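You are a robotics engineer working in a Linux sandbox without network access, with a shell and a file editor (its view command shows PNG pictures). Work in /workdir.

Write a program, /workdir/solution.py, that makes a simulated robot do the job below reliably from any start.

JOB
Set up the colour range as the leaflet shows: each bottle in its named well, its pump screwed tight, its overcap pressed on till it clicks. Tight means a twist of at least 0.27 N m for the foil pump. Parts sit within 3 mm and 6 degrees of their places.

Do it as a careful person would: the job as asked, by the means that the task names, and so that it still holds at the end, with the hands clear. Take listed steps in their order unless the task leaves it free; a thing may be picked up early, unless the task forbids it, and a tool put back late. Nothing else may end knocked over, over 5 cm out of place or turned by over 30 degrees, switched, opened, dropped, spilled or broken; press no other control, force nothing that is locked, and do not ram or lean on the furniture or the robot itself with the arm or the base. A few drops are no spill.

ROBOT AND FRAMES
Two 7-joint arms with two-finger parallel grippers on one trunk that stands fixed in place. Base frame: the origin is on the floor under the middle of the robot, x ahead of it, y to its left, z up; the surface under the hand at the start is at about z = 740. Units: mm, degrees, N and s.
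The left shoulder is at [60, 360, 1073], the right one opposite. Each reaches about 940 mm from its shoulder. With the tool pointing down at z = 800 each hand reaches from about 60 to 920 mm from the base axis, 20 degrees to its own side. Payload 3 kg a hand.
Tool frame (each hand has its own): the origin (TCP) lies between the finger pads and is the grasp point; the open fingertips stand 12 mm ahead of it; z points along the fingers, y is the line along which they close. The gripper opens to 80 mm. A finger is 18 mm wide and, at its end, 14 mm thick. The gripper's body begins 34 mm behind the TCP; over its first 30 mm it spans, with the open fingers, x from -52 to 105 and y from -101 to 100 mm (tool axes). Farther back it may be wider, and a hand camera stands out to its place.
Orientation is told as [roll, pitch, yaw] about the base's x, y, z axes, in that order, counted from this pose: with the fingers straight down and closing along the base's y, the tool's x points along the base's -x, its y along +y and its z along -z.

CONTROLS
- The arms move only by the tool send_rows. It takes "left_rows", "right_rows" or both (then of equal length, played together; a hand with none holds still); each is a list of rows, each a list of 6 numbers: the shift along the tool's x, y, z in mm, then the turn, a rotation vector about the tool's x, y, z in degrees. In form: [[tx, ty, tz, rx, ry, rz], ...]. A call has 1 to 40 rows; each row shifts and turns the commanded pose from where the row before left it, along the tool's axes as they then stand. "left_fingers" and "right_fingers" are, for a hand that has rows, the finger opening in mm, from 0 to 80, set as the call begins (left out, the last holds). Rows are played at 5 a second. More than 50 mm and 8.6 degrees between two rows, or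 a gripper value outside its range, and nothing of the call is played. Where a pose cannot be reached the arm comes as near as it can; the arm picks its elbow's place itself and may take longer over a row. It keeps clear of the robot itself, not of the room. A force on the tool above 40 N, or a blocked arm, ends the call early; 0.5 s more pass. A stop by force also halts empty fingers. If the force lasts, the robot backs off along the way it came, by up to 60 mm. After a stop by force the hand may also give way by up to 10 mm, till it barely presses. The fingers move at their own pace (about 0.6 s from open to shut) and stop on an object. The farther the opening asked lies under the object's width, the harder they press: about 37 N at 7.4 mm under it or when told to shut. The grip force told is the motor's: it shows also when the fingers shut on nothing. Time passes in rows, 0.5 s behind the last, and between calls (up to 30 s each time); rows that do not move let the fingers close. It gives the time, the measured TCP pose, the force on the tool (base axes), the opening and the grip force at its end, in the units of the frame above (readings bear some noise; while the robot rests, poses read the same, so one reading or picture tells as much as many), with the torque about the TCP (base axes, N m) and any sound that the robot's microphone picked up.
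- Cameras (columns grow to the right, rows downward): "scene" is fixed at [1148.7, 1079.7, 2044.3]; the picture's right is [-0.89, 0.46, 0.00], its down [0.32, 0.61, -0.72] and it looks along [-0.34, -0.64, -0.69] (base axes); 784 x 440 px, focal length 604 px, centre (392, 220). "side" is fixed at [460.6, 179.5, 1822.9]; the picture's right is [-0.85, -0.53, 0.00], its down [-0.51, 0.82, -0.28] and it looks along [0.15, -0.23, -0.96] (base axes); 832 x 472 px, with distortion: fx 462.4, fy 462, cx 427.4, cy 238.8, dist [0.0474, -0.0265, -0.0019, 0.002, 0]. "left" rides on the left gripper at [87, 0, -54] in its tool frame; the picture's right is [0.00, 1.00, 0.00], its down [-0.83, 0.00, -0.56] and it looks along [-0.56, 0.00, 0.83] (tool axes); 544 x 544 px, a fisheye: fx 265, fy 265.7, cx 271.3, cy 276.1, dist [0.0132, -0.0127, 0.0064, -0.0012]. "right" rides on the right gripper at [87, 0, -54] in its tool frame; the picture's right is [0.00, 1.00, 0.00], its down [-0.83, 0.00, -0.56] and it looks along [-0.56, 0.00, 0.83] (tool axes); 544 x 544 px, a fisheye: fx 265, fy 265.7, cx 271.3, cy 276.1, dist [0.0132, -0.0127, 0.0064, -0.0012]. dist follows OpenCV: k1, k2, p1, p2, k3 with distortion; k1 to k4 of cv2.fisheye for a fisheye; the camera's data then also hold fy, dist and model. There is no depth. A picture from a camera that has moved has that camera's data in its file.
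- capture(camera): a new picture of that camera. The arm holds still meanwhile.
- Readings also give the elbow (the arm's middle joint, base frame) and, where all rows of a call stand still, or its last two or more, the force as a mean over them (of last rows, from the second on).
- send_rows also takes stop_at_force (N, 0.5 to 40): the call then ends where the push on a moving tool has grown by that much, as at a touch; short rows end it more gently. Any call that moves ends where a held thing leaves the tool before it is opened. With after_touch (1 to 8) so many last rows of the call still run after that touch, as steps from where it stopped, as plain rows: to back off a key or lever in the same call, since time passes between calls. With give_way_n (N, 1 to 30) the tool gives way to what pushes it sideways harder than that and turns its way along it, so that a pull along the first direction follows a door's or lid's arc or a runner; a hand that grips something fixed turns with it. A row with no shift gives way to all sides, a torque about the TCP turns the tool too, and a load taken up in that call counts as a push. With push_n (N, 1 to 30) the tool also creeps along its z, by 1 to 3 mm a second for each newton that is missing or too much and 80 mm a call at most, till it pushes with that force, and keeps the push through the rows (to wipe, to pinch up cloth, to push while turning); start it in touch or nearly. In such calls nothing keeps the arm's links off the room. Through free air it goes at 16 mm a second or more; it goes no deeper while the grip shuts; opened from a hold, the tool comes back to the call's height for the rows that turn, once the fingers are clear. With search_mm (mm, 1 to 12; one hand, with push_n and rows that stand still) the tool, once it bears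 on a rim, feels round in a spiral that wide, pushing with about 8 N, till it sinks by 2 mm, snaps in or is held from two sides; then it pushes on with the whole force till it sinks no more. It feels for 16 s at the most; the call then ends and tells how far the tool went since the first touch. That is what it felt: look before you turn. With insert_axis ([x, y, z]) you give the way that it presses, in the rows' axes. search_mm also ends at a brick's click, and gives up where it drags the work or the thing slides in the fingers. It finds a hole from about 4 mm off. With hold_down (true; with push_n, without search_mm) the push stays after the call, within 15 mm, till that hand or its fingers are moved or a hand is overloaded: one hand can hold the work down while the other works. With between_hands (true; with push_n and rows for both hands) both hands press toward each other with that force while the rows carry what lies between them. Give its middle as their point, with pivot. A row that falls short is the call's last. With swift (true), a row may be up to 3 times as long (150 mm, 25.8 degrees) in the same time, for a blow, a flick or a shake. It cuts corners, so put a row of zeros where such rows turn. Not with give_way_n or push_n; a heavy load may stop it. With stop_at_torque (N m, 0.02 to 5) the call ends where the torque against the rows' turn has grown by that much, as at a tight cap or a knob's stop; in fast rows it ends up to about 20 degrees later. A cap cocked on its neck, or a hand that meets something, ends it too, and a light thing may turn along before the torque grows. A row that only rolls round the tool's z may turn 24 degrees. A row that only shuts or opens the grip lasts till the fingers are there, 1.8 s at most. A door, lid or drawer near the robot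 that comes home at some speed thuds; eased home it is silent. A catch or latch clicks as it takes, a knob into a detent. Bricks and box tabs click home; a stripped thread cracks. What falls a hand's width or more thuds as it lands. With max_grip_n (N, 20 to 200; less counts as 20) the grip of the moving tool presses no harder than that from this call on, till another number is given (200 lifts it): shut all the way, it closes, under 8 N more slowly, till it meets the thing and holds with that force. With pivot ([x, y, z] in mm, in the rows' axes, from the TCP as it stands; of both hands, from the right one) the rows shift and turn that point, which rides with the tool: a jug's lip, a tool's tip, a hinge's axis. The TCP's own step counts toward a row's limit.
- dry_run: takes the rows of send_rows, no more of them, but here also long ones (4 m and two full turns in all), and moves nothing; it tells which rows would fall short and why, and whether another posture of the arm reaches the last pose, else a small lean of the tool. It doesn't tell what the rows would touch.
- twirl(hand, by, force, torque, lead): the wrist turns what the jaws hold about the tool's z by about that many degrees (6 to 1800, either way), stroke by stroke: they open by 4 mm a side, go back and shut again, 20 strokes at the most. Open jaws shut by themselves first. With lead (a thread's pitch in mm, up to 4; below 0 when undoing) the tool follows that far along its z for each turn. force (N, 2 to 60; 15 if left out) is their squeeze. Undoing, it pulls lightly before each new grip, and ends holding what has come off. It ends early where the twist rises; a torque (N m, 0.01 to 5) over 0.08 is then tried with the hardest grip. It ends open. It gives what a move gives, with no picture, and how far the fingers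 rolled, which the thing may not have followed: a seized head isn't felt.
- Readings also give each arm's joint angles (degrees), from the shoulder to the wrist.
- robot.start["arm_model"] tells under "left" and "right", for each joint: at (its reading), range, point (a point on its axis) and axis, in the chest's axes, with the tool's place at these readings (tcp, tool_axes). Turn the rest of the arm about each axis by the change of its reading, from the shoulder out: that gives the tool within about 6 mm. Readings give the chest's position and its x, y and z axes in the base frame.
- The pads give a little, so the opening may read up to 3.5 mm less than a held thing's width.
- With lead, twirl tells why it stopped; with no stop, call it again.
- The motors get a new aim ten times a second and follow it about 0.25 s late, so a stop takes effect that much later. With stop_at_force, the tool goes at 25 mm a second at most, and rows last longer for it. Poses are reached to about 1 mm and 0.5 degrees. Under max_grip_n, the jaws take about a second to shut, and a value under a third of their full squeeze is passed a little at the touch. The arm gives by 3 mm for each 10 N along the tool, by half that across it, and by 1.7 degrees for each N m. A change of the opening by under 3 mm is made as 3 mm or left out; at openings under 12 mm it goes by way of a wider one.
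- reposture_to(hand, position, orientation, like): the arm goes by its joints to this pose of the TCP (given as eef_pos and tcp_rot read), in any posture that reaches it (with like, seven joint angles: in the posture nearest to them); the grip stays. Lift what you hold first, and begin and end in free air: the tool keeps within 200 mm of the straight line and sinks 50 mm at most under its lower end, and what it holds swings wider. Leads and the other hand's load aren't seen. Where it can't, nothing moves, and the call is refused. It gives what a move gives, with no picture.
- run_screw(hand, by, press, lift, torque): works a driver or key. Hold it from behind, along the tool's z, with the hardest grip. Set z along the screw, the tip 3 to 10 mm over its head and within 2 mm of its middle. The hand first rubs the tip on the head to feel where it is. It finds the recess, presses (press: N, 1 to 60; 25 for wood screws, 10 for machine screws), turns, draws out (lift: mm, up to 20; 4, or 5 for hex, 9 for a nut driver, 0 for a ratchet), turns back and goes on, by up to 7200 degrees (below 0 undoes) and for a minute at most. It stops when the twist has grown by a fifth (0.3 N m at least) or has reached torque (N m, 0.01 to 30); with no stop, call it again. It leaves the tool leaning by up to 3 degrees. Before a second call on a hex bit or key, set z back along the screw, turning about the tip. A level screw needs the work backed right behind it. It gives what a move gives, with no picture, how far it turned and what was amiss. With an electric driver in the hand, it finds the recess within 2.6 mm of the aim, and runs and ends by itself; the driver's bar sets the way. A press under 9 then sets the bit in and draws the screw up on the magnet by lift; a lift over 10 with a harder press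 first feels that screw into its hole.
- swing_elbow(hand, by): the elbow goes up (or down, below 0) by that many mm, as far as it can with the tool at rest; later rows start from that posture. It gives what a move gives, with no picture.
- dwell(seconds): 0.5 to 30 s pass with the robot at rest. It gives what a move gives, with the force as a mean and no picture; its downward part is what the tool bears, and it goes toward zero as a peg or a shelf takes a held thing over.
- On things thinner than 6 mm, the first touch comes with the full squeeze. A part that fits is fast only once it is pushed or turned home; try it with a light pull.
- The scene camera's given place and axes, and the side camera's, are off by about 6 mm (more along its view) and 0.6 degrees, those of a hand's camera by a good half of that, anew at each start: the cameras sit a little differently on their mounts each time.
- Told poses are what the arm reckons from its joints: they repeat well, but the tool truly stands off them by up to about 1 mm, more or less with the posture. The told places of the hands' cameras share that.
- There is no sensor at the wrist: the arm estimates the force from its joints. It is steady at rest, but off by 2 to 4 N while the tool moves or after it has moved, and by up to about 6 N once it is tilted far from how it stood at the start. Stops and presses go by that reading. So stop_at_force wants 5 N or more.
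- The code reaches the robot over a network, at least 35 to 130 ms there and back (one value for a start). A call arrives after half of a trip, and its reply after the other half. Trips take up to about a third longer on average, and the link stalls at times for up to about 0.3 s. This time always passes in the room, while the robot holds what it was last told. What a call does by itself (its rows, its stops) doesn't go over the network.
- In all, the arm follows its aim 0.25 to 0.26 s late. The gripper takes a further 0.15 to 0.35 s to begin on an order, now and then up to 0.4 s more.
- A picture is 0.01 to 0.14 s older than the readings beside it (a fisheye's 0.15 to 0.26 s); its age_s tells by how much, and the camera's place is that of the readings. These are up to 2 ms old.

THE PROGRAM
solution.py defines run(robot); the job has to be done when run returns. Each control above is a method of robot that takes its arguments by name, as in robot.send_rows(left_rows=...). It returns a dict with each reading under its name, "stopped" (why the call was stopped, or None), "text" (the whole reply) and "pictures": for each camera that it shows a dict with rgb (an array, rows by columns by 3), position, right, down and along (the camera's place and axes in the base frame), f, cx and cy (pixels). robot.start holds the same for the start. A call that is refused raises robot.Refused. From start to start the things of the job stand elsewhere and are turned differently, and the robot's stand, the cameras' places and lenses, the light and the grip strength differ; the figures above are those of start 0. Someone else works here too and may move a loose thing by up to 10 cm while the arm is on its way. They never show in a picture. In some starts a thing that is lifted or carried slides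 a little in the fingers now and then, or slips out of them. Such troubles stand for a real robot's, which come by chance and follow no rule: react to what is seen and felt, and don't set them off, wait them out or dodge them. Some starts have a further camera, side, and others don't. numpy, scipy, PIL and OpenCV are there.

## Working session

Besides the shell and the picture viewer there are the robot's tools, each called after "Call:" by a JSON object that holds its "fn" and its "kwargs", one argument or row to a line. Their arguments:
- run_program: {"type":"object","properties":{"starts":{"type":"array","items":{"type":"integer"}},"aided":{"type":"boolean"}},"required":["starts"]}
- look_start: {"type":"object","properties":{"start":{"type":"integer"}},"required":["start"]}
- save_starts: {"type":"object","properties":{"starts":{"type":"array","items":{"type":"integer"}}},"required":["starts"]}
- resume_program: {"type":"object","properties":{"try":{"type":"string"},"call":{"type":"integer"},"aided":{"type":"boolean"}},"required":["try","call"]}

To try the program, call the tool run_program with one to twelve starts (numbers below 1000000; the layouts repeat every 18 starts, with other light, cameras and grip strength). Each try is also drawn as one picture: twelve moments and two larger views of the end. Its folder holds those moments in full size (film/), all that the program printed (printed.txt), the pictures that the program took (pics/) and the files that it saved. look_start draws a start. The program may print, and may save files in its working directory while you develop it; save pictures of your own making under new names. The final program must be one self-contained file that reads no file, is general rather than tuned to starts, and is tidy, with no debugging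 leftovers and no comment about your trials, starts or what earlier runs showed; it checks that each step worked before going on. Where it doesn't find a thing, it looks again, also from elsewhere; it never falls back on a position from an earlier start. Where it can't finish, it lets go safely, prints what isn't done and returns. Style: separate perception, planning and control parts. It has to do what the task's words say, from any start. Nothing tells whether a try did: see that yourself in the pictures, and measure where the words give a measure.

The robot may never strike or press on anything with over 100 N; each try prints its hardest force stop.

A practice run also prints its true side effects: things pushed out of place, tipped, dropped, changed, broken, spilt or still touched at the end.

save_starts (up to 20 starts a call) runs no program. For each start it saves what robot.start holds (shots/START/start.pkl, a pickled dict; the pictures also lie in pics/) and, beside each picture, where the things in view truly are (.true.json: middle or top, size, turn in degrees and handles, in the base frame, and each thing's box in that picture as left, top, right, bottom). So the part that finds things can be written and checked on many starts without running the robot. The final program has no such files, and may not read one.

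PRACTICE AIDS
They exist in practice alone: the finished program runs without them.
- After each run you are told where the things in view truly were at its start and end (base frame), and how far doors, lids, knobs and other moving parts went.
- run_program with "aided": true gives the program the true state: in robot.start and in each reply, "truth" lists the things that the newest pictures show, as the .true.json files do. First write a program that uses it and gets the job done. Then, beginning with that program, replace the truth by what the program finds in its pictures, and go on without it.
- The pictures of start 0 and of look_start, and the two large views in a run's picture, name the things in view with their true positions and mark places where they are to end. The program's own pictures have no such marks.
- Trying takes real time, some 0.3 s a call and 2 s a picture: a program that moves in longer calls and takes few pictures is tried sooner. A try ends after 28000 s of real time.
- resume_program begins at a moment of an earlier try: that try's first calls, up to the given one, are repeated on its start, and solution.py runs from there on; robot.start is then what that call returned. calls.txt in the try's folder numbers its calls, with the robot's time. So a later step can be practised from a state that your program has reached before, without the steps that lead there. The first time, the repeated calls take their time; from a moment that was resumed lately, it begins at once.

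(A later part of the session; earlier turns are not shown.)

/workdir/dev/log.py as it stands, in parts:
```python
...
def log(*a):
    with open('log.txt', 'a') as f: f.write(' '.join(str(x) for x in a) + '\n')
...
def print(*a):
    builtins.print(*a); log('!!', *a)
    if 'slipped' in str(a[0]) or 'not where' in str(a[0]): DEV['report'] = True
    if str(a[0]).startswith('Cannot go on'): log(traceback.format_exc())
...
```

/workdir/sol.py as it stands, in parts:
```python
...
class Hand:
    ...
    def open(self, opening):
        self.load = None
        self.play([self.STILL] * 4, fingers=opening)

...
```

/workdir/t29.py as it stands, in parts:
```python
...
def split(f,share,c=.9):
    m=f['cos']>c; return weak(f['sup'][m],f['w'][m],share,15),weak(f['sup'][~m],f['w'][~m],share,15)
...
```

Call:
{"fn": "run_program", "kwargs": {
  "starts": [156,157,158,159,160,161,162,163,164,165,166,167],
  "aided": true
}}

```text
start 156: the program ran to its end; ended at 2600 s after 1875 calls; force stops 0; side effects: range hanger on the floor; range pump on the floor; picture: runs/040_start156/film.png
truly, at the start (base frame, mm): display bottle middle [484.0, 229.0, 812.0], turned 62.0 degrees; display bottle middle [748.0, 363.0, 812.0], turned -67.0 degrees; display bottle middle [512.0, 78.0, 812.0], turned 73.0 degrees; display bottle middle [475.0, 395.0, 812.0], turned 149.0 degrees; display bottle middle [551.0, 409.0, 812.0], turned -137.0 degrees; foil pump middle [537.0, -226.0, 829.0], turned -90.0 degrees; pump overcap middle [451.0, 132.0, 761.0], turned -123.0 degrees; foil pump middle [537.0, -276.0, 829.0], turned -90.0 degrees; pump overcap middle [681.0, 313.0, 761.0], turned -109.0 degrees; foil pump middle [537.0, -326.0, 829.0],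 turned -90.0 degrees; pump overcap middle [686.0, 356.0, 761.0], turned 74.0 degrees; foil pump middle [537.0, -376.0, 829.0], turned -90.0 degrees; pump overcap middle [502.0, -81.0, 761.0], turned 65.0 degrees; foil pump middle [537.0, -426.0, 829.0], turned -90.0 degrees; pump overcap middle [526.0, 155.0, 761.0], turned -56.0 degrees; first foil pump head middle [537.0, -226.0, 901.0], slid to -0.0 (shut 0.0, open 5.0)
truly, at the end (base frame, mm): display bottle middle [656.0, 100.0, 820.0], turned -45.0 degrees; display bottle middle [656.0, 35.0, 820.0], turned 160.0 degrees; display bottle middle [656.0, -29.0, 820.0], turned -50.0 degrees; display bottle middle [655.0, -157.0, 820.0], turned -34.0 degrees; display bottle middle [665.0, -241.0, 780.0], turned 124.0 degrees; foil pump middle [656.0, 100.0, 831.0], turned -18.0 degrees; pump overcap middle [656.0, 100.0, 901.0], turned -59.0 degrees; foil pump middle [656.0, 35.0, 831.0], turned 61.0 degrees; pump overcap middle [656.0, -29.0, 901.0], turned -165.0 degrees; foil pump middle [656.0, -29.0, 831.0], turned -90.0 degrees; pump overcap middle [655.0, -93.0, 772.0], turned 180.0 degrees; foil pump middle [500.0, -448.0, 14.0], turned -129.0 degrees; pump overcap middle [656.0, -157.0, 902.0], turned 36.0 degrees; foil pump middle [655.0, -157.0, 831.0], turned 90.0 degrees; pump overcap middle [656.0, 35.0, 901.0], turned -60.0 degrees
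truly, parts that move: first foil pump head slides from 0 (shut) to 5 (open) mm: -0 at the start, -0 to -0 on the way, -0 at the end; third foil pump head slides from 0 (shut) to 5 (open) mm: -0 at the start, -0 to -0 on the way, -0 at the end; fifth foil pump head slides from 0 (shut) to 5 (open) mm: -0 at the start, -0 to -0 on the way, -0 at the end; second foil pump head slides from 0 (shut) to 5 (open) mm: -0 at the start, -0 to -0 on the way, -0 at the end
the pump is not where it was; trying anew
the overcap is not where it was; trying anew
the overcap is not where it was; trying anew
the overcap is not where it was; trying anew
Cannot go on: 'picture budget spent'
Not done: the amber well has no clicked overcap; the clear well has no clicked overcap.

start 157: the program ran to its end; ended at 1501 s after 1014 calls; force stops 3, the hardest at 42 N; side effects: none; picture: runs/040_start157/film.png
truly, at the start (base frame, mm): display bottle middle [622.0, 242.0, 812.0], turned 73.0 degrees; display bottle middle [533.0, 258.0, 812.0], turned -62.0 degrees; display bottle middle [678.0, -43.0, 812.0], turned -100.0 degrees; display bottle middle [685.0, 200.0, 812.0], turned 104.0 degrees; display bottle middle [539.0, 199.0, 812.0], turned 97.0 degrees; foil pump middle [487.0, -326.0, 829.0], turned -90.0 degrees; pump overcap middle [474.0, 288.0, 761.0], turned 152.0 degrees; foil pump middle [487.0, -376.0, 829.0], turned -90.0 degrees; pump overcap middle [689.0, 151.0, 761.0], turned -5.0 degrees; foil pump middle [487.0, -426.0, 829.0], turned -90.0 degrees; pump overcap middle [420.0, 48.0, 761.0], turned 0.0 degrees; foil pump middle [487.0, -476.0, 829.0], turned -90.0 degrees; pump overcap middle [582.0, 101.0, 761.0], turned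 177.0 degrees; foil pump middle [487.0, -526.0, 829.0], turned -90.0 degrees; pump overcap middle [483.0, 0.0, 761.0], turned 127.0 degrees; first foil pump head middle [487.0, -326.0, 901.0], slid to -0.0 (shut 0.0, open 5.0)
truly, at the end (base frame, mm): display bottle middle [606.0, -1.0, 820.0], turned -83.0 degrees; display bottle middle [605.0, -65.0, 820.0], turned 165.0 degrees; display bottle middle [606.0, -129.0, 820.0], turned 118.0 degrees; display bottle middle [605.0, -192.0, 820.0], turned -56.0 degrees; display bottle middle [606.0, -257.0, 820.0], turned 66.0 degrees; foil pump middle [606.0, -1.0, 831.0], turned -31.0 degrees; pump overcap middle [606.0, -1.0, 901.0], turned 125.0 degrees; foil pump middle [606.0, -257.0, 831.0], turned 89.0 degrees; pump overcap middle [605.0, -65.0, 901.0], turned -60.0 degrees; foil pump middle [605.0, -65.0, 831.0], turned -111.0 degrees; pump overcap middle [606.0, -129.0, 901.0], turned 0.0 degrees; foil pump middle [606.0, -129.0, 831.0], turned 3.0 degrees; pump overcap middle [606.0, -257.0, 901.0], turned 179.0 degrees; foil pump middle [605.0, -192.0, 831.0], turned -24.0 degrees; pump overcap middle [605.0, -192.0, 901.0], turned -105.0 degrees; pump hanger middle [487.0, -426.0, 808.0], turned -90.0 degrees
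truly, parts that move: first foil pump head slides from 0 (shut) to 5 (open) mm: -0 at the start, -0 to -0 on the way, -0 at the end; third foil pump head slides from 0 (shut) to 5 (open) mm: -0 at the start, -0 to -0 on the way, -0 at the end; fourth foil pump head slides from 0 (shut) to 5 (open) mm: -0 at the start, -0 to -0 on the way, -0 at the end; fifth foil pump head slides from 0 (shut) to 5 (open) mm: -0 at the start, -0 to -0 on the way, -0 at the end; second foil pump head slides from 0 (shut) to 5 (open) mm: -0 at the start, -0 to -0 on the way, -0 at the end
The colour range is set up.

start 158: the program ran to its end; ended at 2453 s after 1832 calls; force stops 5, the hardest at 42 N; side effects: none; picture: runs/040_start158/film.png
truly, at the start (base frame, mm): display bottle middle [516.0, 98.0, 812.0], turned 141.0 degrees; display bottle middle [475.0, 393.0, 812.0], turned 168.0 degrees; display bottle middle [430.0, -9.0, 812.0], turned 15.0 degrees; display bottle middle [572.0, 216.0, 812.0], turned 14.0 degrees; display bottle middle [776.0, 260.0, 759.0], turned 98.0 degrees; foil pump middle [487.0, -226.0, 829.0], turned -90.0 degrees; pump overcap middle [425.0, 406.0, 761.0], turned 139.0 degrees; foil pump middle [487.0, -276.0, 829.0], turned -90.0 degrees; pump overcap middle [412.0, 309.0, 761.0], turned 177.0 degrees; foil pump middle [487.0, -326.0, 829.0], turned -90.0 degrees; pump overcap middle [434.0, 86.0, 761.0], turned 1.0 degrees; foil pump middle [487.0, -376.0, 829.0], turned -90.0 degrees; pump overcap middle [684.0, 319.0, 761.0], turned 81.0 degrees; foil pump middle [487.0, -426.0, 829.0], turned -90.0 degrees; pump overcap middle [671.0, 32.0, 761.0], turned -57.0 degrees; first foil pump head middle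 [487.0, -226.0, 901.0], slid to -0.0 (shut 0.0, open 5.0)
truly, at the end (base frame, mm): display bottle middle [605.0, 99.0, 820.0], turned 176.0 degrees; display bottle middle [606.0, 35.0, 820.0], turned -32.0 degrees; display bottle middle [605.0, -29.0, 820.0], turned -102.0 degrees; display bottle middle [-482.0, -673.0, 19.0], turned -93.0 degrees; display bottle middle [605.0, -180.0, 822.0], turned 11.0 degrees; foil pump middle [605.0, 99.0, 831.0], turned 140.0 degrees; pump overcap middle [587.0, -131.0, 787.0], turned 114.0 degrees; foil pump middle [606.0, 35.0, 831.0], turned 10.0 degrees; pump overcap middle [606.0, 35.0, 901.0], turned 90.0 degrees; foil pump middle [605.0, -29.0, 831.0], turned 38.0 degrees; pump overcap middle [608.0, -94.0, 772.0], turned -173.0 degrees; foil pump middle [728.0, -103.0, 754.0], turned 178.0 degrees; pump overcap middle [605.0, 98.0, 902.0], turned 45.0 degrees; foil pump middle [-492.0, -673.0, 19.0], turned 87.0 degrees; pump overcap middle [605.0, -29.0, 901.0], turned -165.0 degrees; pump hanger middle [487.0, -326.0, 808.0], turned -90.0 degrees
truly, parts that move: first foil pump head slides from 0 (shut) to 5 (open) mm: -0 at the start, -0 to -0 on the way, -0 at the end; third foil pump head slides from 0 (shut) to 5 (open) mm: -0 at the start, -0 to -0 on the way, -0 at the end; fifth foil pump head slides from 0 (shut) to 5 (open) mm: -0 at the start, -0 to -0 on the way, -0 at the end; second foil pump head slides from 0 (shut) to 5 (open) mm: -0 at the start, -0 to -0 on the way, -0 at the end; fourth foil pump head slides from 0 (shut) to 5 (open) mm: -0 at the start, -0 to -0 on the way, -0 at the end
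the pump is not where it was; trying anew
no pump could be brought straight to the clear well; trying anew
no pump could be brought straight to the clear well; trying anew
no pump could be brought straight to the clear well; trying anew
no pump could be brought straight to the clear well; trying anew
no pump could be brought straight to the clear well; trying anew
no pump could be brought straight to the clear well; trying anew
no pump could be brought straight to the clear well; trying anew
the overcap is not where it was; trying anew
the overcap is not where it was; trying anew
the overcap is not where it was; trying anew
the overcap is not where it was; trying anew
Cannot go on: 'picture budget spent'
Not done: the amber well has no clicked overcap; the clear well has no tight pump.

start 159: the program ran to its end; ended at 1484 s after 1004 calls; force stops 4, the hardest at 40 N; side effects: none; picture: runs/040_start159/film.png
truly, at the start (base frame, mm): display bottle middle [577.0, 183.0, 812.0], turned -116.0 degrees; display bottle middle [806.0, 297.0, 812.0], turned 8.0 degrees; display bottle middle [618.0, 29.0, 812.0], turned -73.0 degrees; display bottle middle [633.0, 364.0, 812.0], turned 170.0 degrees; display bottle middle [530.0, 73.0, 812.0], turned 51.0 degrees; foil pump middle [587.0, -226.0, 829.0], turned -90.0 degrees; pump overcap middle [501.0, 166.0, 761.0], turned -49.0 degrees; foil pump middle [587.0, -276.0, 829.0], turned -90.0 degrees; pump overcap middle [573.0, 366.0, 761.0], turned 108.0 degrees; foil pump middle [587.0, -326.0, 829.0], turned -90.0 degrees; pump overcap middle [503.0, 264.0, 761.0], turned -89.0 degrees; foil pump middle [587.0, -376.0, 829.0], turned -90.0 degrees; pump overcap middle [516.0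, -135.0, 761.0], turned -88.0 degrees; foil pump middle [587.0, -426.0, 829.0], turned -90.0 degrees; pump overcap middle [509.0, 372.0, 761.0], turned -178.0 degrees; first foil pump head middle [587.0, -226.0, 901.0], slid to -0.0 (shut 0.0, open 5.0)
truly, at the end (base frame, mm): display bottle middle [706.0, 99.0, 820.0], turned -169.0 degrees; display bottle middle [707.0, 35.0, 820.0], turned -114.0 degrees; display bottle middle [706.0, -28.0, 820.0], turned -165.0 degrees; display bottle middle [706.0, -93.0, 820.0], turned -77.0 degrees; display bottle middle [707.0, -157.0, 820.0], turned -70.0 degrees; foil pump middle [706.0, 99.0, 831.0], turned 93.0 degrees; pump overcap middle [706.0, -28.0, 901.0], turned -60.0 degrees; foil pump middle [707.0, 35.0, 831.0], turned 5.0 degrees; pump overcap middle [706.0, -93.0, 901.0], turned 180.0 degrees; foil pump middle [706.0, -28.0, 831.0], turned 73.0 degrees; pump overcap middle [707.0, -157.0, 901.0], turned -60.0 degrees; foil pump middle [707.0, -157.0, 831.0], turned 5.0 degrees; pump overcap middle [707.0, 35.0, 901.0], turned -61.0 degrees; foil pump middle [706.0, -93.0, 831.0], turned -141.0 degrees; pump overcap middle [706.0, 99.0, 901.0], turned 73.0 degrees
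truly, parts that move: first foil pump head slides from 0 (shut) to 5 (open) mm: -0 at the start, -0 to -0 on the way, -0 at the end; third foil pump head slides from 0 (shut) to 5 (open) mm: -0 at the start, -0 to -0 on the way, -0 at the end; fifth foil pump head slides from 0 (shut) to 5 (open) mm: -0 at the start, -0 to -0 on the way, -0 at the end; second foil pump head slides from 0 (shut) to 5 (open) mm: -0 at the start, -0 to -0 on the way, -0 at the end; fourth foil pump head slides from 0 (shut) to 5 (open) mm: -0 at the start, -0 to -0 on the way, -0 at the end
The colour range is set up.

start 160: the program ran to its end; ended at 1474 s after 1041 calls; force stops 0; side effects: none; picture: runs/040_start160/film.png
truly, at the start (base frame, mm): display bottle middle [545.0, -53.0, 812.0], turned 30.0 degrees; display bottle middle [487.0, 245.0, 812.0], turned -21.0 degrees; display bottle middle [516.0, 25.0, 812.0], turned 141.0 degrees; display bottle middle [621.0, 366.0, 812.0], turned 69.0 degrees; display bottle middle [824.0, 352.0, 758.0], turned -90.0 degrees; foil pump middle [537.0, -226.0, 829.0], turned -90.0 degrees; pump overcap middle [681.0, 163.0, 761.0], turned 27.0 degrees; foil pump middle [537.0, -276.0, 829.0], turned -90.0 degrees; pump overcap middle [850.0, 233.0, 752.0], turned 13.0 degrees; foil pump middle [537.0, -326.0, 829.0], turned -90.0 degrees; pump overcap middle [708.0, 357.0, 761.0], turned -14.0 degrees; foil pump middle [537.0, -376.0, 829.0], turned -90.0 degrees; pump overcap middle [521.0, 80.0, 761.0], turned 177.0 degrees; foil pump middle [537.0, -426.0, 829.0], turned -90.0 degrees; pump overcap middle [459.0, 401.0, 761.0], turned -19.0 degrees; first foil pump head middle [537.0, -226.0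, 901.0], slid to -0.0 (shut 0.0, open 5.0)
truly, at the end (base frame, mm): display bottle middle [656.0, 99.0, 820.0], turned -43.0 degrees; display bottle middle [655.0, 34.0, 820.0], turned -131.0 degrees; display bottle middle [655.0, -30.0, 820.0], turned 33.0 degrees; display bottle middle [655.0, -93.0, 820.0], turned -23.0 degrees; display bottle middle [656.0, -157.0, 820.0], turned 81.0 degrees; foil pump middle [656.0, 99.0, 831.0], turned -18.0 degrees; pump overcap middle [656.0, -157.0, 901.0], turned -45.0 degrees; foil pump middle [655.0, 34.0, 831.0], turned 10.0 degrees; pump overcap middle [655.0, 34.0, 901.0], turned 119.0 degrees; foil pump middle [655.0, -30.0, 831.0], turned -18.0 degrees; pump overcap middle [656.0, 99.0, 901.0], turned 75.0 degrees; foil pump middle [656.0, -157.0, 831.0], turned -19.0 degrees; pump overcap middle [655.0, -30.0, 901.0], turned -59.0 degrees; foil pump middle [655.0, -93.0, 831.0], turned -1.0 degrees; pump overcap middle [655.0, -93.0, 901.0], turned -44.0 degrees
truly, parts that move: first foil pump head slides from 0 (shut) to 5 (open) mm: -0 at the start, -0 to -0 on the way, -0 at the end; third foil pump head slides from 0 (shut) to 5 (open) mm: -0 at the start, -0 to -0 on the way, -0 at the end; fifth foil pump head slides from 0 (shut) to 5 (open) mm: -0 at the start, -0 to -0 on the way, -0 at the end; second foil pump head slides from 0 (shut) to 5 (open) mm: -0 at the start, -0 to -0 on the way, -0 at the end; fourth foil pump head slides from 0 (shut) to 5 (open) mm: -0 at the start, -0 to -0 on the way, -0 at the end
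The colour range is set up.

start 161: the program ran to its end; ended at 1558 s after 1082 calls; force stops 9, the hardest at 45 N; side effects: none; picture: runs/040_start161/film.png
truly, at the start (base frame, mm): display bottle middle [465.0, 83.0, 812.0], turned -112.0 degrees; display bottle middle [655.0, 185.0, 812.0], turned -18.0 degrees; display bottle middle [587.0, 202.0, 812.0], turned 146.0 degrees; display bottle middle [633.0, -3.0, 812.0], turned -142.0 degrees; display bottle middle [531.0, 128.0, 812.0], turned 92.0 degrees; foil pump middle [437.0, -326.0, 829.0], turned -90.0 degrees; pump overcap middle [613.0, 283.0, 761.0], turned 152.0 degrees; foil pump middle [437.0, -376.0, 829.0], turned -90.0 degrees; pump overcap middle [434.0, -78.0, 761.0], turned -164.0 degrees; foil pump middle [437.0, -426.0, 829.0], turned -90.0 degrees; pump overcap middle [604.0, 109.0, 761.0], turned -105.0 degrees; foil pump middle [437.0, -476.0, 829.0], turned -90.0 degrees; pump overcap middle [363.0, 218.0, 761.0], turned 161.0 degrees; foil pump middle [437.0, -526.0, 829.0], turned -90.0 degrees; pump overcap middle [452.0, -154.0, 761.0], turned -112.0 degrees; first foil pump head middle [437.0, -326.0, 901.0], slid to -0.0 (shut 0.0, open 5.0)
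truly, at the end (base frame, mm): display bottle middle [555.0, -2.0, 820.0], turned 146.0 degrees; display bottle middle [556.0, -65.0, 820.0], turned -155.0 degrees; display bottle middle [556.0, -130.0, 820.0], turned 131.0 degrees; display bottle middle [556.0, -193.0, 820.0], turned 90.0 degrees; display bottle middle [556.0, -258.0, 820.0], turned -32.0 degrees; foil pump middle [555.0, -2.0, 831.0], turned 37.0 degrees; pump overcap middle [555.0, -2.0, 901.0], turned 90.0 degrees; foil pump middle [556.0, -258.0, 831.0], turned 12.0 degrees; pump overcap middle [556.0, -193.0, 901.0], turned -106.0 degrees; foil pump middle [556.0, -65.0, 831.0], turned 100.0 degrees; pump overcap middle [556.0, -130.0, 901.0], turned -180.0 degrees; foil pump middle [556.0, -130.0, 831.0], turned 5.0 degrees; pump overcap middle [556.0, -65.0, 901.0], turned -60.0 degrees; foil pump middle [556.0, -193.0, 831.0], turned -76.0 degrees; pump overcap middle [556.0, -258.0, 901.0], turned -78.0 degrees; second foil pump head middle [556.0, -258.0, 903.0], slid to -0.0 (shut 0.0, open 5.0)
truly, parts that move: first foil pump head slides from 0 (shut) to 5 (open) mm: -0 at the start, -0 to -0 on the way, -0 at the end; third foil pump head slides from 0 (shut) to 5 (open) mm: -0 at the start, -0 to -0 on the way, -0 at the end; fourth foil pump head slides from 0 (shut) to 5 (open) mm: -0 at the start, -0 to -0 on the way, -0 at the end; fifth foil pump head slides from 0 (shut) to 5 (open) mm: -0 at the start, -0 to -0 on the way, -0 at the end; second foil pump head slides from 0 (shut) to 5 (open) mm: -0 at the start, -0 to -0 on the way, -0 at the end
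The colour range is set up.

start 162: the program ran to its end; ended at 1528 s after 1081 calls; force stops 2, the hardest at 40 N; side effects: none; picture: runs/040_start162/film.png
truly, at the start (base frame, mm): display bottle middle [633.0, -92.0, 812.0], turned -48.0 degrees; display bottle middle [827.0, 231.0, 812.0], turned 168.0 degrees; display bottle middle [614.0, 64.0, 812.0], turned 41.0 degrees; display bottle middle [628.0, 195.0, 812.0], turned -173.0 degrees; display bottle middle [726.0, 289.0, 812.0], turned -144.0 degrees; foil pump middle [637.0, -226.0, 829.0], turned -90.0 degrees; pump overcap middle [547.0, 181.0, 761.0], turned 178.0 degrees; foil pump middle [637.0, -276.0, 829.0], turned -90.0 degrees; pump overcap middle [671.0, 78.0, 761.0], turned -53.0 degrees; foil pump middle [637.0, -326.0, 829.0], turned -90.0 degrees; pump overcap middle [742.0, 345.0, 761.0], turned -96.0 degrees; foil pump middle [637.0, -376.0, 829.0], turned -90.0 degrees; pump overcap middle [616.0, -27.0, 761.0], turned -142.0 degrees; foil pump middle [637.0, -426.0, 829.0], turned -90.0 degrees; pump overcap middle [788.0, 163.0, 761.0], turned -150.0 degrees; second foil pump head middle [637.0, -276.0, 901.0], slid to -0.0 (shut 0.0, open 5.0)
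truly, at the end (base frame, mm): display bottle middle [756.0, 98.0, 820.0], turned -124.0 degrees; display bottle middle [757.0, 34.0, 820.0], turned 33.0 degrees; display bottle middle [756.0, -30.0, 820.0], turned -92.0 degrees; display bottle middle [757.0, -93.0, 820.0], turned 101.0 degrees; display bottle middle [756.0, -158.0, 820.0], turned 130.0 degrees; foil pump middle [756.0, 98.0, 831.0], turned 4.0 degrees; pump overcap middle [756.0, -30.0, 901.0], turned -166.0 degrees; foil pump middle [757.0, 34.0, 831.0], turned 20.0 degrees; pump overcap middle [756.0, -158.0, 901.0], turned -126.0 degrees; foil pump middle [756.0, -30.0, 831.0], turned -12.0 degrees; pump overcap middle [757.0, 34.0, 901.0], turned 104.0 degrees; foil pump middle [756.0, -158.0, 831.0], turned 38.0 degrees; pump overcap middle [757.0, -93.0, 901.0], turned -165.0 degrees; foil pump middle [757.0, -93.0, 831.0], turned 34.0 degrees; pump overcap middle [756.0, 98.0, 901.0], turned 139.0 degrees
truly, parts that move: second foil pump head slides from 0 (shut) to 5 (open) mm: -0 at the start, -0 to -0 on the way, -0 at the end; first foil pump head slides from 0 (shut) to 5 (open) mm: -0 at the start, -0 to -0 on the way, -0 at the end; third foil pump head slides from 0 (shut) to 5 (open) mm: -0 at the start, -0 to -0 on the way, -0 at the end; fifth foil pump head slides from 0 (shut) to 5 (open) mm: -0 at the start, -0 to -0 on the way, -0 at the end; fourth foil pump head slides from 0 (shut) to 5 (open) mm: -0 at the start, -0 to -0 on the way, -0 at the end
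The colour range is set up.

start 163: the program ran to its end; ended at 1643 s after 1131 calls; force stops 0; side effects: none; picture: runs/040_start163/film.png
truly, at the start (base frame, mm): display bottle middle [585.0, -57.0, 812.0], turned -92.0 degrees; display bottle middle [857.0, 203.0, 812.0], turned 53.0 degrees; display bottle middle [751.0, 91.0, 812.0], turned 45.0 degrees; display bottle middle [837.0, -73.0, 812.0], turned -94.0 degrees; display bottle middle [679.0, 384.0, 758.0], turned -179.0 degrees; foil pump middle [637.0, -326.0, 829.0], turned -90.0 degrees; pump overcap middle [643.0, 38.0, 761.0], turned -65.0 degrees; foil pump middle [637.0, -376.0, 829.0], turned -90.0 degrees; pump overcap middle [748.0, 207.0, 761.0], turned 130.0 degrees; foil pump middle [637.0, -426.0, 829.0], turned -90.0 degrees; pump overcap middle [565.0, 160.0, 761.0], turned -80.0 degrees; foil pump middle [637.0, -476.0, 829.0], turned -90.0 degrees; pump overcap middle [602.0, 343.0, 752.0], turned 111.0 degrees; foil pump middle [637.0, -526.0, 829.0], turned -90.0 degrees; pump overcap middle [825.0, 107.0, 761.0], turned -151.0 degrees; first foil pump head middle [637.0, -326.0, 901.0], slid to -0.0 (shut 0.0, open 5.0)
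truly, at the end (base frame, mm): display bottle middle [756.0, -3.0, 820.0], turned -162.0 degrees; display bottle middle [756.0, -66.0, 820.0], turned -78.0 degrees; display bottle middle [756.0, -130.0, 820.0], turned -101.0 degrees; display bottle middle [756.0, -194.0, 820.0], turned 169.0 degrees; display bottle middle [755.0, -258.0, 820.0], turned 93.0 degrees; foil pump middle [756.0, -3.0, 831.0], turned -96.0 degrees; pump overcap middle [756.0, -66.0, 901.0], turned -121.0 degrees; foil pump middle [755.0, -258.0, 831.0], turned -30.0 degrees; pump overcap middle [756.0, -3.0, 901.0], turned 74.0 degrees; foil pump middle [756.0, -66.0, 831.0], turned -82.0 degrees; pump overcap middle [756.0, -130.0, 901.0], turned -179.0 degrees; foil pump middle [756.0, -130.0, 831.0], turned 62.0 degrees; pump overcap middle [755.0, -258.0, 901.0], turned 66.0 degrees; foil pump middle [756.0, -194.0, 831.0], turned -86.0 degrees; pump overcap middle [756.0, -194.0, 901.0], turned -120.0 degrees
truly, parts that move: first foil pump head slides from 0 (shut) to 5 (open) mm: -0 at the start, -0 to -0 on the way, -0 at the end; third foil pump head slides from 0 (shut) to 5 (open) mm: -0 at the start, -0 to -0 on the way, -0 at the end; fourth foil pump head slides from 0 (shut) to 5 (open) mm: -0 at the start, -0 to -0 on the way, -0 at the end; fifth foil pump head slides from 0 (shut) to 5 (open) mm: -0 at the start, -0 to -0 on the way, -0 at the end; second foil pump head slides from 0 (shut) to 5 (open) mm: -0 at the start, -0 to -0 on the way, -0 at the end
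The colour range is set up.

start 164: the program ran to its end; ended at 1588 s after 1050 calls; force stops 0; side effects: none; picture: runs/040_start164/film.png
truly, at the start (base frame, mm): display bottle middle [811.0, 209.0, 812.0], turned 36.0 degrees; display bottle middle [828.0, 396.0, 812.0], turned 152.0 degrees; display bottle middle [560.0, 67.0, 812.0], turned -59.0 degrees; display bottle middle [713.0, 300.0, 812.0], turned 48.0 degrees; display bottle middle [560.0, 400.0, 812.0], turned 62.0 degrees; foil pump middle [637.0, -226.0, 829.0], turned -90.0 degrees; pump overcap middle [635.0, 134.0, 761.0], turned -73.0 degrees; foil pump middle [637.0, -276.0, 829.0], turned -90.0 degrees; pump overcap middle [784.0, 269.0, 761.0], turned 94.0 degrees; foil pump middle [637.0, -326.0, 829.0], turned -90.0 degrees; pump overcap middle [825.0, 125.0, 761.0], turned 131.0 degrees; foil pump middle [637.0, -376.0, 829.0], turned -90.0 degrees; pump overcap middle [620.0, 235.0, 761.0], turned -5.0 degrees; foil pump middle [637.0, -426.0, 829.0], turned -90.0 degrees; pump overcap middle [547.0, 244.0, 761.0], turned 179.0 degrees; first foil pump head middle [637.0, -226.0, 901.0], slid to -0.0 (shut 0.0, open 5.0)
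truly, at the end (base frame, mm): display bottle middle [756.0, 98.0, 820.0], turned 9.0 degrees; display bottle middle [756.0, 35.0, 820.0], turned -14.0 degrees; display bottle middle [756.0, -29.0, 820.0], turned 168.0 degrees; display bottle middle [755.0, -93.0, 820.0], turned -54.0 degrees; display bottle middle [756.0, -157.0, 820.0], turned -22.0 degrees; foil pump middle [756.0, 98.0, 831.0], turned 157.0 degrees; pump overcap middle [755.0, -93.0, 901.0], turned -166.0 degrees; foil pump middle [756.0, 35.0, 831.0], turned 23.0 degrees; pump overcap middle [756.0, -157.0, 901.0], turned -120.0 degrees; foil pump middle [756.0, -29.0, 831.0], turned 35.0 degrees; pump overcap middle [756.0, 98.0, 901.0], turned 49.0 degrees; foil pump middle [756.0, -157.0, 831.0], turned 50.0 degrees; pump overcap middle [756.0, -29.0, 901.0], turned -120.0 degrees; foil pump middle [755.0, -93.0, 831.0], turned -7.0 degrees; pump overcap middle [756.0, 35.0, 901.0], turned -165.0 degrees
truly, parts that move: first foil pump head slides from 0 (shut) to 5 (open) mm: -0 at the start, -0 to -0 on the way, -0 at the end; third foil pump head slides from 0 (shut) to 5 (open) mm: -0 at the start, -0 to -0 on the way, -0 at the end; fifth foil pump head slides from 0 (shut) to 5 (open) mm: -0 at the start, -0 to -0 on the way, -0 at the end; second foil pump head slides from 0 (shut) to 5 (open) mm: -0 at the start, -0 to -0 on the way, -0 at the end; fourth foil pump head slides from 0 (shut) to 5 (open) mm: -0 at the start, -0 to -0 on the way, -0 at the end
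The colour range is set up.

start 165: the program ran to its end; ended at 1561 s after 1120 calls; force stops 2, the hardest at 40 N; side effects: none; picture: runs/040_start165/film.png
truly, at the start (base frame, mm): display bottle middle [515.0, -237.0, 812.0], turned -166.0 degrees; display bottle middle [403.0, 243.0, 812.0], turned -48.0 degrees; display bottle middle [399.0, 117.0, 812.0], turned -131.0 degrees; display bottle middle [448.0, 41.0, 812.0], turned 9.0 degrees; display bottle middle [644.0, 299.0, 812.0], turned -171.0 degrees; foil pump middle [487.0, -326.0, 829.0], turned -90.0 degrees; pump overcap middle [599.0, 67.0, 761.0], turned -171.0 degrees; foil pump middle [487.0, -376.0, 829.0], turned -90.0 degrees; pump overcap middle [471.0, -81.0, 761.0], turned -130.0 degrees; foil pump middle [487.0, -426.0, 829.0], turned -90.0 degrees; pump overcap middle [518.0, -133.0, 761.0], turned 33.0 degrees; foil pump middle [487.0, -476.0, 829.0], turned -90.0 degrees; pump overcap middle [500.0, 111.0, 761.0], turned 137.0 degrees; foil pump middle [487.0, -526.0, 829.0], turned -90.0 degrees; pump overcap middle [425.0, -83.0, 761.0], turned -109.0 degrees; first foil pump head middle [487.0, -326.0, 901.0], slid to -0.0 (shut 0.0, open 5.0)
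truly, at the end (base frame, mm): display bottle middle [606.0, -1.0, 820.0], turned 94.0 degrees; display bottle middle [606.0, -65.0, 820.0], turned -159.0 degrees; display bottle middle [606.0, -129.0, 820.0], turned 71.0 degrees; display bottle middle [606.0, -193.0, 820.0], turned -152.0 degrees; display bottle middle [607.0, -257.0, 820.0], turned 136.0 degrees; foil pump middle [606.0, -1.0, 831.0], turned 35.0 degrees; pump overcap middle [607.0, -257.0, 901.0], turned -166.0 degrees; foil pump middle [607.0, -257.0, 831.0], turned 169.0 degrees; pump overcap middle [606.0, -193.0, 901.0], turned -165.0 degrees; foil pump middle [606.0, -65.0, 831.0], turned 83.0 degrees; pump overcap middle [606.0, -65.0, 901.0], turned 76.0 degrees; foil pump middle [606.0, -129.0, 831.0], turned -95.0 degrees; pump overcap middle [606.0, -1.0, 901.0], turned 120.0 degrees; foil pump middle [606.0, -193.0, 831.0], turned 38.0 degrees; pump overcap middle [606.0, -129.0, 901.0], turned -59.0 degrees; pump hanger middle [487.0, -426.0, 808.0], turned -90.0 degrees
truly, parts that move: first foil pump head slides from 0 (shut) to 5 (open) mm: -0 at the start, -0 to -0 on the way, -0 at the end; third foil pump head slides from 0 (shut) to 5 (open) mm: -0 at the start, -0 to -0 on the way, -0 at the end; fourth foil pump head slides from 0 (shut) to 5 (open) mm: -0 at the start, -0 to -0 on the way, -0 at the end; fifth foil pump head slides from 0 (shut) to 5 (open) mm: -0 at the start, -0 to -0 on the way, -0 at the end; second foil pump head slides from 0 (shut) to 5 (open) mm: -0 at the start, -0 to -0 on the way, -0 at the end
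the right hand finds nothing firm to press on; trying anew
The colour range is set up.

start 166: the program ran to its end; ended at 1584 s after 1141 calls; force stops 0; side effects: none; picture: runs/040_start166/film.png
truly, at the start (base frame, mm): display bottle middle [525.0, 3.0, 812.0], turned 80.0 degrees; display bottle middle [564.0, 473.0, 758.0], turned 0.0 degrees; display bottle middle [492.0, 92.0, 812.0], turned -17.0 degrees; display bottle middle [566.0, 118.0, 812.0], turned -147.0 degrees; display bottle middle [457.0, 194.0, 812.0], turned 55.0 degrees; foil pump middle [537.0, -226.0, 829.0], turned -90.0 degrees; pump overcap middle [473.0, 283.0, 761.0], turned 167.0 degrees; foil pump middle [537.0, -276.0, 829.0], turned -90.0 degrees; pump overcap middle [654.0, 361.0, 761.0], turned -86.0 degrees; foil pump middle [537.0, -326.0, 829.0], turned -90.0 degrees; pump overcap middle [562.0, 54.0, 761.0], turned 102.0 degrees; foil pump middle [537.0, -376.0, 829.0], turned -90.0 degrees; pump overcap middle [606.0, 189.0, 761.0], turned 160.0 degrees; foil pump middle [537.0, -426.0, 829.0], turned -90.0 degrees; pump overcap middle [565.0, 369.0, 761.0], turned 8.0 degrees; first foil pump head middle [537.0, -226.0, 901.0], slid to -0.0 (shut 0.0, open 5.0)
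truly, at the end (base frame, mm): display bottle middle [656.0, 99.0, 820.0], turned -5.0 degrees; display bottle middle [656.0, 34.0, 820.0], turned -101.0 degrees; display bottle middle [656.0, -29.0, 820.0], turned -127.0 degrees; display bottle middle [655.0, -93.0, 820.0], turned 79.0 degrees; display bottle middle [655.0, -156.0, 820.0], turned -73.0 degrees; foil pump middle [656.0, 99.0, 831.0], turned -25.0 degrees; pump overcap middle [656.0, 34.0, 901.0], turned -84.0 degrees; foil pump middle [656.0, 34.0, 831.0], turned -8.0 degrees; pump overcap middle [656.0, 99.0, 901.0], turned 105.0 degrees; foil pump middle [656.0, -29.0, 831.0], turned 41.0 degrees; pump overcap middle [655.0, -156.0, 901.0], turned -44.0 degrees; foil pump middle [655.0, -156.0, 831.0], turned 7.0 degrees; pump overcap middle [656.0, -29.0, 901.0], turned -60.0 degrees; foil pump middle [655.0, -93.0, 831.0], turned -14.0 degrees; pump overcap middle [655.0, -93.0, 901.0], turned -45.0 degrees
truly, parts that move: first foil pump head slides from 0 (shut) to 5 (open) mm: -0 at the start, -0 to -0 on the way, -0 at the end; third foil pump head slides from 0 (shut) to 5 (open) mm: -0 at the start, -0 to -0 on the way, -0 at the end; fifth foil pump head slides from 0 (shut) to 5 (open) mm: -0 at the start, -0 to -0 on the way, -0 at the end; second foil pump head slides from 0 (shut) to 5 (open) mm: -0 at the start, -0 to -0 on the way, -0 at the end; fourth foil pump head slides from 0 (shut) to 5 (open) mm: -0 at the start, -0 to -0 on the way, -0 at the end
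the overcap is not where it was; trying anew
The colour range is set up.

start 167: the program ran to its end; ended at 1490 s after 1045 calls; force stops 1, the hardest at 40 N; side effects: none; picture: runs/040_start167/film.png
truly, at the start (base frame, mm): display bottle middle [539.0, -77.0, 812.0], turned -141.0 degrees; display bottle middle [712.0, 226.0, 812.0], turned 142.0 degrees; display bottle middle [593.0, 27.0, 812.0], turned -15.0 degrees; display bottle middle [875.0, 299.0, 758.0], turned 86.0 degrees; display bottle middle [710.0, 316.0, 812.0], turned 37.0 degrees; foil pump middle [587.0, -226.0, 829.0], turned -90.0 degrees; pump overcap middle [591.0, 365.0, 761.0], turned -131.0 degrees; foil pump middle [587.0, -276.0, 829.0], turned -90.0 degrees; pump overcap middle [506.0, 244.0, 761.0], turned 18.0 degrees; foil pump middle [587.0, -326.0, 829.0], turned -90.0 degrees; pump overcap middle [642.0, 246.0, 761.0], turned 82.0 degrees; foil pump middle [587.0, -376.0, 829.0], turned -90.0 degrees; pump overcap middle [508.0, 145.0, 761.0], turned 124.0 degrees; foil pump middle [587.0, -426.0, 829.0], turned -90.0 degrees; pump overcap middle [691.0, 402.0, 761.0], turned -140.0 degrees; first foil pump head middle [587.0, -226.0, 901.0], slid to -0.0 (shut 0.0, open 5.0)
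truly, at the end (base frame, mm): display bottle middle [707.0, 98.0, 820.0], turned 155.0 degrees; display bottle middle [706.0, 35.0, 820.0], turned 132.0 degrees; display bottle middle [706.0, -30.0, 820.0], turned -118.0 degrees; display bottle middle [706.0, -94.0, 820.0], turned 102.0 degrees; display bottle middle [706.0, -157.0, 820.0], turned -61.0 degrees; foil pump middle [707.0, 98.0, 831.0], turned 71.0 degrees; pump overcap middle [706.0, -94.0, 901.0], turned -179.0 degrees; foil pump middle [706.0, 35.0, 831.0], turned 94.0 degrees; pump overcap middle [706.0, 35.0, 901.0], turned -60.0 degrees; foil pump middle [706.0, -30.0, 831.0], turned 96.0 degrees; pump overcap middle [706.0, -157.0, 901.0], turned -90.0 degrees; foil pump middle [706.0, -157.0, 831.0], turned -1.0 degrees; pump overcap middle [707.0, 98.0, 901.0], turned 106.0 degrees; foil pump middle [706.0, -94.0, 831.0], turned 10.0 degrees; pump overcap middle [706.0, -30.0, 901.0], turned -165.0 degrees
truly, parts that move: first foil pump head slides from 0 (shut) to 5 (open) mm: -0 at the start, -0 to -0 on the way, -0 at the end; third foil pump head slides from 0 (shut) to 5 (open) mm: -0 at the start, -0 to -0 on the way, -0 at the end; fifth foil pump head slides from 0 (shut) to 5 (open) mm: -0 at the start, -0 to -0 on the way, -0 at the end; second foil pump head slides from 0 (shut) to 5 (open) mm: -0 at the start, -0 to -0 on the way, -0 at the end; fourth foil pump head slides from 0 (shut) to 5 (open) mm: -0 at the start, -0 to -0 on the way, -0 at the end
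The colour range is set up.
```

```bash
cd /workdir; for s in 156 158; do echo == $s; n=$(grep -nE "leant|thud|!!" runs/040_start$s/log.txt | head -1 | cut -d: -f1); sed -n "$((n-16)),$((n+3))p" runs/040_start$s/log.txt | sed -E "s/ t [0-9.]+//" | cut -c1-250; done
```

```text
== 156
   565 r 2  p [656.3, -92.0, 883.9] r [   0.    2. -162.] q7 -153 F [1.8, -1.6, 33.1] Tz 0.03 w 26.5 g 26.7 pump [656.0, -93.0, 830.0] bottle [656.0, -93.0] yaw -1.0 tilt 0 rel 229.0 
   566 r 5  p [655.2, -93.7, 877.9] r [ -1.   2. 158.] q7 -116 F [-0.7, -4.4, 24.4] Tz 0.09 w 27.1 g 27.5 pump [655.0, -93.0, 830.0] bottle [655.0, -93.0] yaw -26.0 tilt 0 rel 229.0 
   567 r 3  p [655.4, -92.9, 877.8] r [ -1.   2. 158.] q7 -116 F [-0.6, -4.1, 30.6] Tz 0.07 w 27.1 g 27.1 pump [655.0, -93.0, 830.0] bottle [655.0, -93.0] yaw -26.0 tilt 0 rel 229.0 
   568 r 2  p [655.5, -92.5, 877.5] r [ -1.   2. 158.] q7 -116 F [-0.8, -4.4, 34.0] Tz 0.08 w 27.1 g 27.3 pump [655.0, -92.0, 830.0] bottle [655.0, -92.0] yaw -26.0 tilt 0 rel 229.0 
   569 r 5  p [654.6, -93.9, 877.3] r [ -1.   1. 118.] q7 -80 F [-2.0, -6.4, 32.1] Tz 0.05 w 26.9 g 27.2 pump [655.0, -93.0, 830.0] bottle [655.0, -93.0] yaw -64.0 tilt 1 rel 230.0 
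   570 r 3  p [654.9, -94.2, 877.8] r [ -1.   0. 117.] q7 -80 F [-0.1, -2.8, 4.3] Tz 0.02 w 26.9 g 26.5 pump [655.0, -93.0, 831.0] bottle [655.0, -93.0] yaw -64.0 tilt 1 rel 230.0 
   571 r 1  p [655.0, -92.8, 877.7] r [ -0.   0. 117.] q7 -80 F [0.1, -3.0, 0.8] Tz 0.04 w 26.9 g 27.0 pump [655.0, -92.0, 831.0] bottle [655.0, -93.0] yaw -64.0 tilt 0 rel 230.0 
   572 r 4 {'fingers': 41.0} p [655.0, -92.8, 877.7] r [ -0.   0. 117.] q7 -80 F [-0.6, -2.4, 0.2] Tz 0.03 w 40.7 g 0.1 pump [651.0, -94.0, 832.0] bottle [652.0, -94.0] yaw -64.0 tilt 4 rel 230.0 
   573 r 4  p [654.5, -91.9, 921.5] r [ -0.   0. 117.] q7 -82 F [0.4, -1.2, -2.1] Tz -0.12 w 40.7 g 0.0 pump [649.0, -95.0, 875.0] bottle [649.0, -95.0] yaw -64.0 tilt 1 rel 230.0 
> fit_pump clear
>> pick T(pump@[536.7, -375.6, 887.0]ax[0.0, 0.0, 1.0] -> [654.9, -156.2, 893.5] right phi 0 cost 1.8)
   575 r 2  p [654.5, -92.5, 949.2] r [ -0.   0. 117.] q7 -82 F [-0.3, -1.9, -0.8] Tz 0.06 w 40.7 g 0.2  
   576 r 10 {'fingers': 41.0} p [536.5, -376.4, 946.1] r [ -0.   0. 150.] q7 -153 F [-0.5, -0.6, -1.4] Tz -0.07 w 40.7 g 0.1  
   above right q [ -30.   -1.   28.  141.    1.   41. -153.] elbow [136.1, -359.0, 1391.1] cost 0.0
   pic 71 right
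   refit pump@[546.7, -378.0, 887.0]ax[0.0, 0.0, 1.0] moved [10.0, -2.4, 0.0] q 0.05 proof 0.05 true-err [45.7, -2.0, -4.0] tilt 21 yaw -90.0
!! the pump is not where it was; trying anew
> search_near pump@[536.7, -375.6, 887.0]ax[0.0, 0.0, 1.0]
   580 r 32  p [536.8, -300.2, 968.3] r [ -0.   4. -90.] q7 90 F [0.6, -3.7, -0.7] Tz -0.02 w 40.9 g 0.4  
   above right q [-26.  -4.  32. 139.   8.  44.  90.] elbow [123.9, -341.8, 1393.1] cost 9.5
== 158
   611 r 2  p [606.6, -92.3, 880.7] r [  -0.    2. -169.] q7 -146 F [-0.3, -1.1, 33.4] Tz 0.03 w 26.4 g 27.3 pump [606.0, -92.0, 830.0] bottle [606.0, -92.0] yaw 10.0 tilt 0 rel 224.0 
   612 r 2  p [606.3, -92.6, 880.4] r [  -0.    2. -169.] q7 -146 F [0.8, 1.5, 34.0] Tz 0.03 w 26.4 g 27.6 pump [606.0, -93.0, 830.0] bottle [606.0, -93.0] yaw 10.0 tilt 0 rel 224.0 
   613 r 2  p [605.2, -93.3, 880.1] r [  -0.    2. -169.] q7 -146 F [1.7, 1.9, 36.3] Tz -0.03 w 26.4 g 27.5 pump [605.0, -93.0, 830.0] bottle [606.0, -93.0] yaw 10.0 tilt 1 rel 224.0 
   614 r 5  p [604.8, -94.6, 878.5] r [  -0.    2. -178.] q7 -137 F [-1.1, 0.2, 2.9] Tz -0.05 w 26.7 g 28.3 pump [606.0, -94.0, 831.0] bottle [606.0, -94.0] yaw 4.0 tilt 1 rel 225.0 ['stopped in row 3 (right hand): the force on the tool passed its li
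   615 r 4  p [605.5, -93.7, 878.0] r [   0.    2. -178.] q7 -137 F [-3.0, -3.3, 21.6] Tz -0.02 w 26.7 g 27.9 pump [606.0, -94.0, 830.0] bottle [606.0, -94.0] yaw 4.0 tilt 0 rel 225.0 
   616 r 3  p [605.8, -93.4, 877.9] r [   0.    2. -178.] q7 -136 F [-3.6, -6.1, 35.9] Tz -0.03 w 26.7 g 28.5 pump [606.0, -93.0, 830.0] bottle [606.0, -93.0] yaw 4.0 tilt 0 rel 225.0 
   617 r 5  p [606.6, -92.2, 878.3] r [ -0.   2. 170.] q7 -125 F [-1.9, -1.6, 5.0] Tz 0.06 w 26.7 g 27.9 pump [607.0, -93.0, 831.0] bottle [607.0, -93.0] yaw -8.0 tilt 0 rel 225.0 ['stopped in row 3 (right hand): the force on the tool passed its limi
   618 r 1  p [604.6, -93.3, 878.1] r [  0.   0. 170.] q7 -126 F [0.3, -0.5, 2.4] Tz 0.0 w 26.7 g 28.3 pump [605.0, -93.0, 831.0] bottle [605.0, -93.0] yaw -8.0 tilt 0 rel 225.0 
   619 r 4 {'fingers': 41.0} p [604.6, -93.3, 878.1] r [  0.   0. 170.] q7 -126 F [-0.3, -0.5, 1.2] Tz -0.01 w 40.6 g 0.0 pump [605.0, -97.0, 831.0] bottle [605.0, -97.0] yaw -8.0 tilt 3 rel 225.0 
   620 r 4  p [604.6, -93.3, 922.8] r [  0.   0. 170.] q7 -129 F [-1.3, -2.5, 1.1] Tz -0.04 w 40.6 g 0.0 pump [604.0, -101.0, 875.0] bottle [604.0, -100.0] yaw -8.0 tilt 0 rel 225.0 
> fit_pump clear
>> pick T(pump@[487.2, -375.3, 887.0]ax[0.0, 0.0, 1.0] -> [604.8, -157.6, 893.5] right phi 0 cost 2.8)
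   elbow_up right [ -11.   26.   39.  114.  -22.   48. -129.] -> [  20.   20.    7.  114.   -3.   45. -141.]
   621 r 3  p [605.2, -94.2, 987.1] r [  0.   0. 170.] q7 -133 F [0.3, -0.2, 0.5] Tz -0.02 w 40.6 g 0.0  
   elbow_up right [ -13.   20.   42.  111.  -16.   55. -133.] -> [  23.   15.    3.  112.   -1.   53. -143.]
   622 r reposture_to  p [605.6, -94.2, 987.5] r [  0.   0. 170.] q7 -142 F [-1.5, -0.9, 0.4] Tz -0.16 w 40.6 g 0.1  
   624 r 31 {'fingers': 41.0} p [485.7, -375.4, 945.1] r [  0.   0. -60.] q7 60 F [-0.6, -1.6, 2.1] Tz 0.05 w 40.6 g 0.0  ['heard: thud, thud, thud, thud']
   above right q [  8.  -9. -10. 150.  -2.  39.  60.] elbow [90.9, -370.0, 1398.1] cost 1.1
   pic 81 right
   refit pump@[487.2, -375.8, 887.0]ax[0.0, 0.0, 1.0] moved [0.0, -0.5, 0.0] q 0.29 proof 0.29 true-err [0.2, 0.2, 0.0] tilt 0 yaw -90.0
```

```bash
cd /workdir; cat > t55.py <<'E'
import glob,re,sys,numpy as np
R=[]
for f in sorted(glob.glob('runs/03*/log.txt')+glob.glob('runs/04*/log.txt')):
    cur=None
    for l in open(f):
        if l.startswith('>') or l.startswith('!!'):
            if cur: R.append(cur)
            cur=dict(f=f[5:-8],well=l.split()[-1],rows=[]) if '> screw' in l else None
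        elif cur is not None:
            m=re.match(r'\s+(\d+) ([lr]) (\d+) (\{.*?\})? t [0-9.]+ p \[(.*?)\] r .*q7 (-?\d+) F \[(.*?)\] Tz ([-0-9.]+) w ([0-9.]+) g ([0-9.]+)(.*yaw ([-0-9.]+) tilt (\d+) rel ([0-9.]+))?',l)
            if m: cur['rows'].append(dict(n=int(m[1]),k=int(m[3]),o=m[4] or '',z=float(m[5].split(',')[2]),q7=int(m[6]),F=float(m[7].split(',')[2]),T=float(m[8]),g=float(m[10]),yaw=m[12] and float(m[12]),rel=m[14] and float(m[14]),stop='stopped' in l))
R=[r for r in R if any(x['g']>22 for x in r['rows'])]
for r in R:
    g=[x for x in r['rows'] if x['g']>22]; r['g']=np.median([x['g'] for x in g]); r['zmin']=min(x['z'] for x in g)
if __name__=='__main__':
    G=np.array([r['g'] for r in R]); Z=np.array([r['zmin'] for r in R])
    for a,b in ((20,28),(28,30),(30,32),(32,34),(34,37),(37,40),(40,60)):
        s=(G>=a)&(G<b)
        if s.any(): print(a,b,s.sum(),np.percentile(Z[s],[0,10,25,50,75,100]).round(1))
    print(sorted({(round(np.median([r['g'] for r in R if r['f']==f])),f) for f in {r['f'] for r in R}})[:12])
    for r in R:
        if r['f'] in('040_start156','040_start165') and r['zmin']<880.5: print(r['f'],r['well'],r['g'],' | '.join(f"{x['z']-885:.1f} q{x['q7']} F{x['F']:.0f} y{x['yaw']:.0f} r{x['rel']:.0f}{'!'*x['stop']}" for x in r['rows'] if x['g']>22 and (x['k']>4 or x['o'])))
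E
python t55.py
```

```text
20 28 24 [877.3 880.2 880.8 882.  882.8 883.5]
28 30 27 [877.9 881.6 882.4 882.8 883.2 883.6]
30 32 16 [881.5 881.7 882.2 882.7 883.2 883.8]
32 34 70 [880.9 881.6 882.3 882.6 883.  883.8]
34 37 79 [880.2 881.6 882.3 882.7 883.2 884.3]
37 40 13 [882.8 883.1 883.4 883.7 883.7 884.3]
40 60 29 [881.5 882.4 882.7 883.  883.2 884.1]
[(26, '034_start115'), (26, '038_start128'), (26, '039_start128'), (26, '040_start156'), (27, '039_start138'), (28, '031_start56'), (28, '033_start110'), (28, '038_start138'), (28, '040_start158'), (28, '040_start165'), (29, '031_start63'), (29, '033_start101')]
040_start156 amber 26.6 4.8 q-169 F1 y31 r56 | 2.2 q-44 F33 y29 r191 | 0.6 q83 F28 y26 r326 | 2.6 q-168 F-1 y26 r326 | 0.0 q-44 F29 y24 r102 | -1.3 q82 F28 y12 r226 | 0.2 q-168 F0 y12 r227 | -0.4 q-153 F3 y-1 r229! | -7.1 q-116 F24 y-26 r229 | -7.7 q-80 F32 y-64 r230
```

```bash
cd /workdir; python - <<'E'
from PIL import Image
a=Image.open('runs/040_start156/v071.png'); a.resize((900,900),Image.LANCZOS).save('v/a.png')
E
sed -n '/^   560 r/,/^   573 r/p' runs/040_start156/log.txt | sed -E "s/ t [0-9.]+//" | cut -c1-130 | head -5
```

```text
   560 r 4  p [656.8, -91.7, 884.3] r [   0.    1. -147.] q7 -167 F [0.2, -2.8, 31.7] Tz 0.04 w 26.5 g 26.7 pump [656.0, -92.0, 83
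   561 r 2  p [655.9, -92.2, 884.5] r [   0.    1. -147.] q7 -167 F [1.3, -2.2, 31.9] Tz 0.08 w 26.5 g 26.3 pump [655.0, -93.0, 83
   562 r 8 {'torque': 0.3} p [656.6, -93.6, 884.6] r [  -0.    1. -162.] q7 -153 F [0.4, -0.4, 2.7] Tz 0.09 w 26.5 g 26.6 pump [65
   563 r 4  p [657.0, -92.2, 884.4] r [   0.    1. -162.] q7 -153 F [-0.2, -3.2, 18.2] Tz 0.09 w 26.5 g 26.5 pump [656.0, -93.0, 8
   564 r 3  p [657.2, -91.7, 884.1] r [   0.    2. -162.] q7 -153 F [-0.1, -2.6, 30.8] Tz 0.04 w 26.5 g 26.7 pump [656.0, -92.0, 8
```

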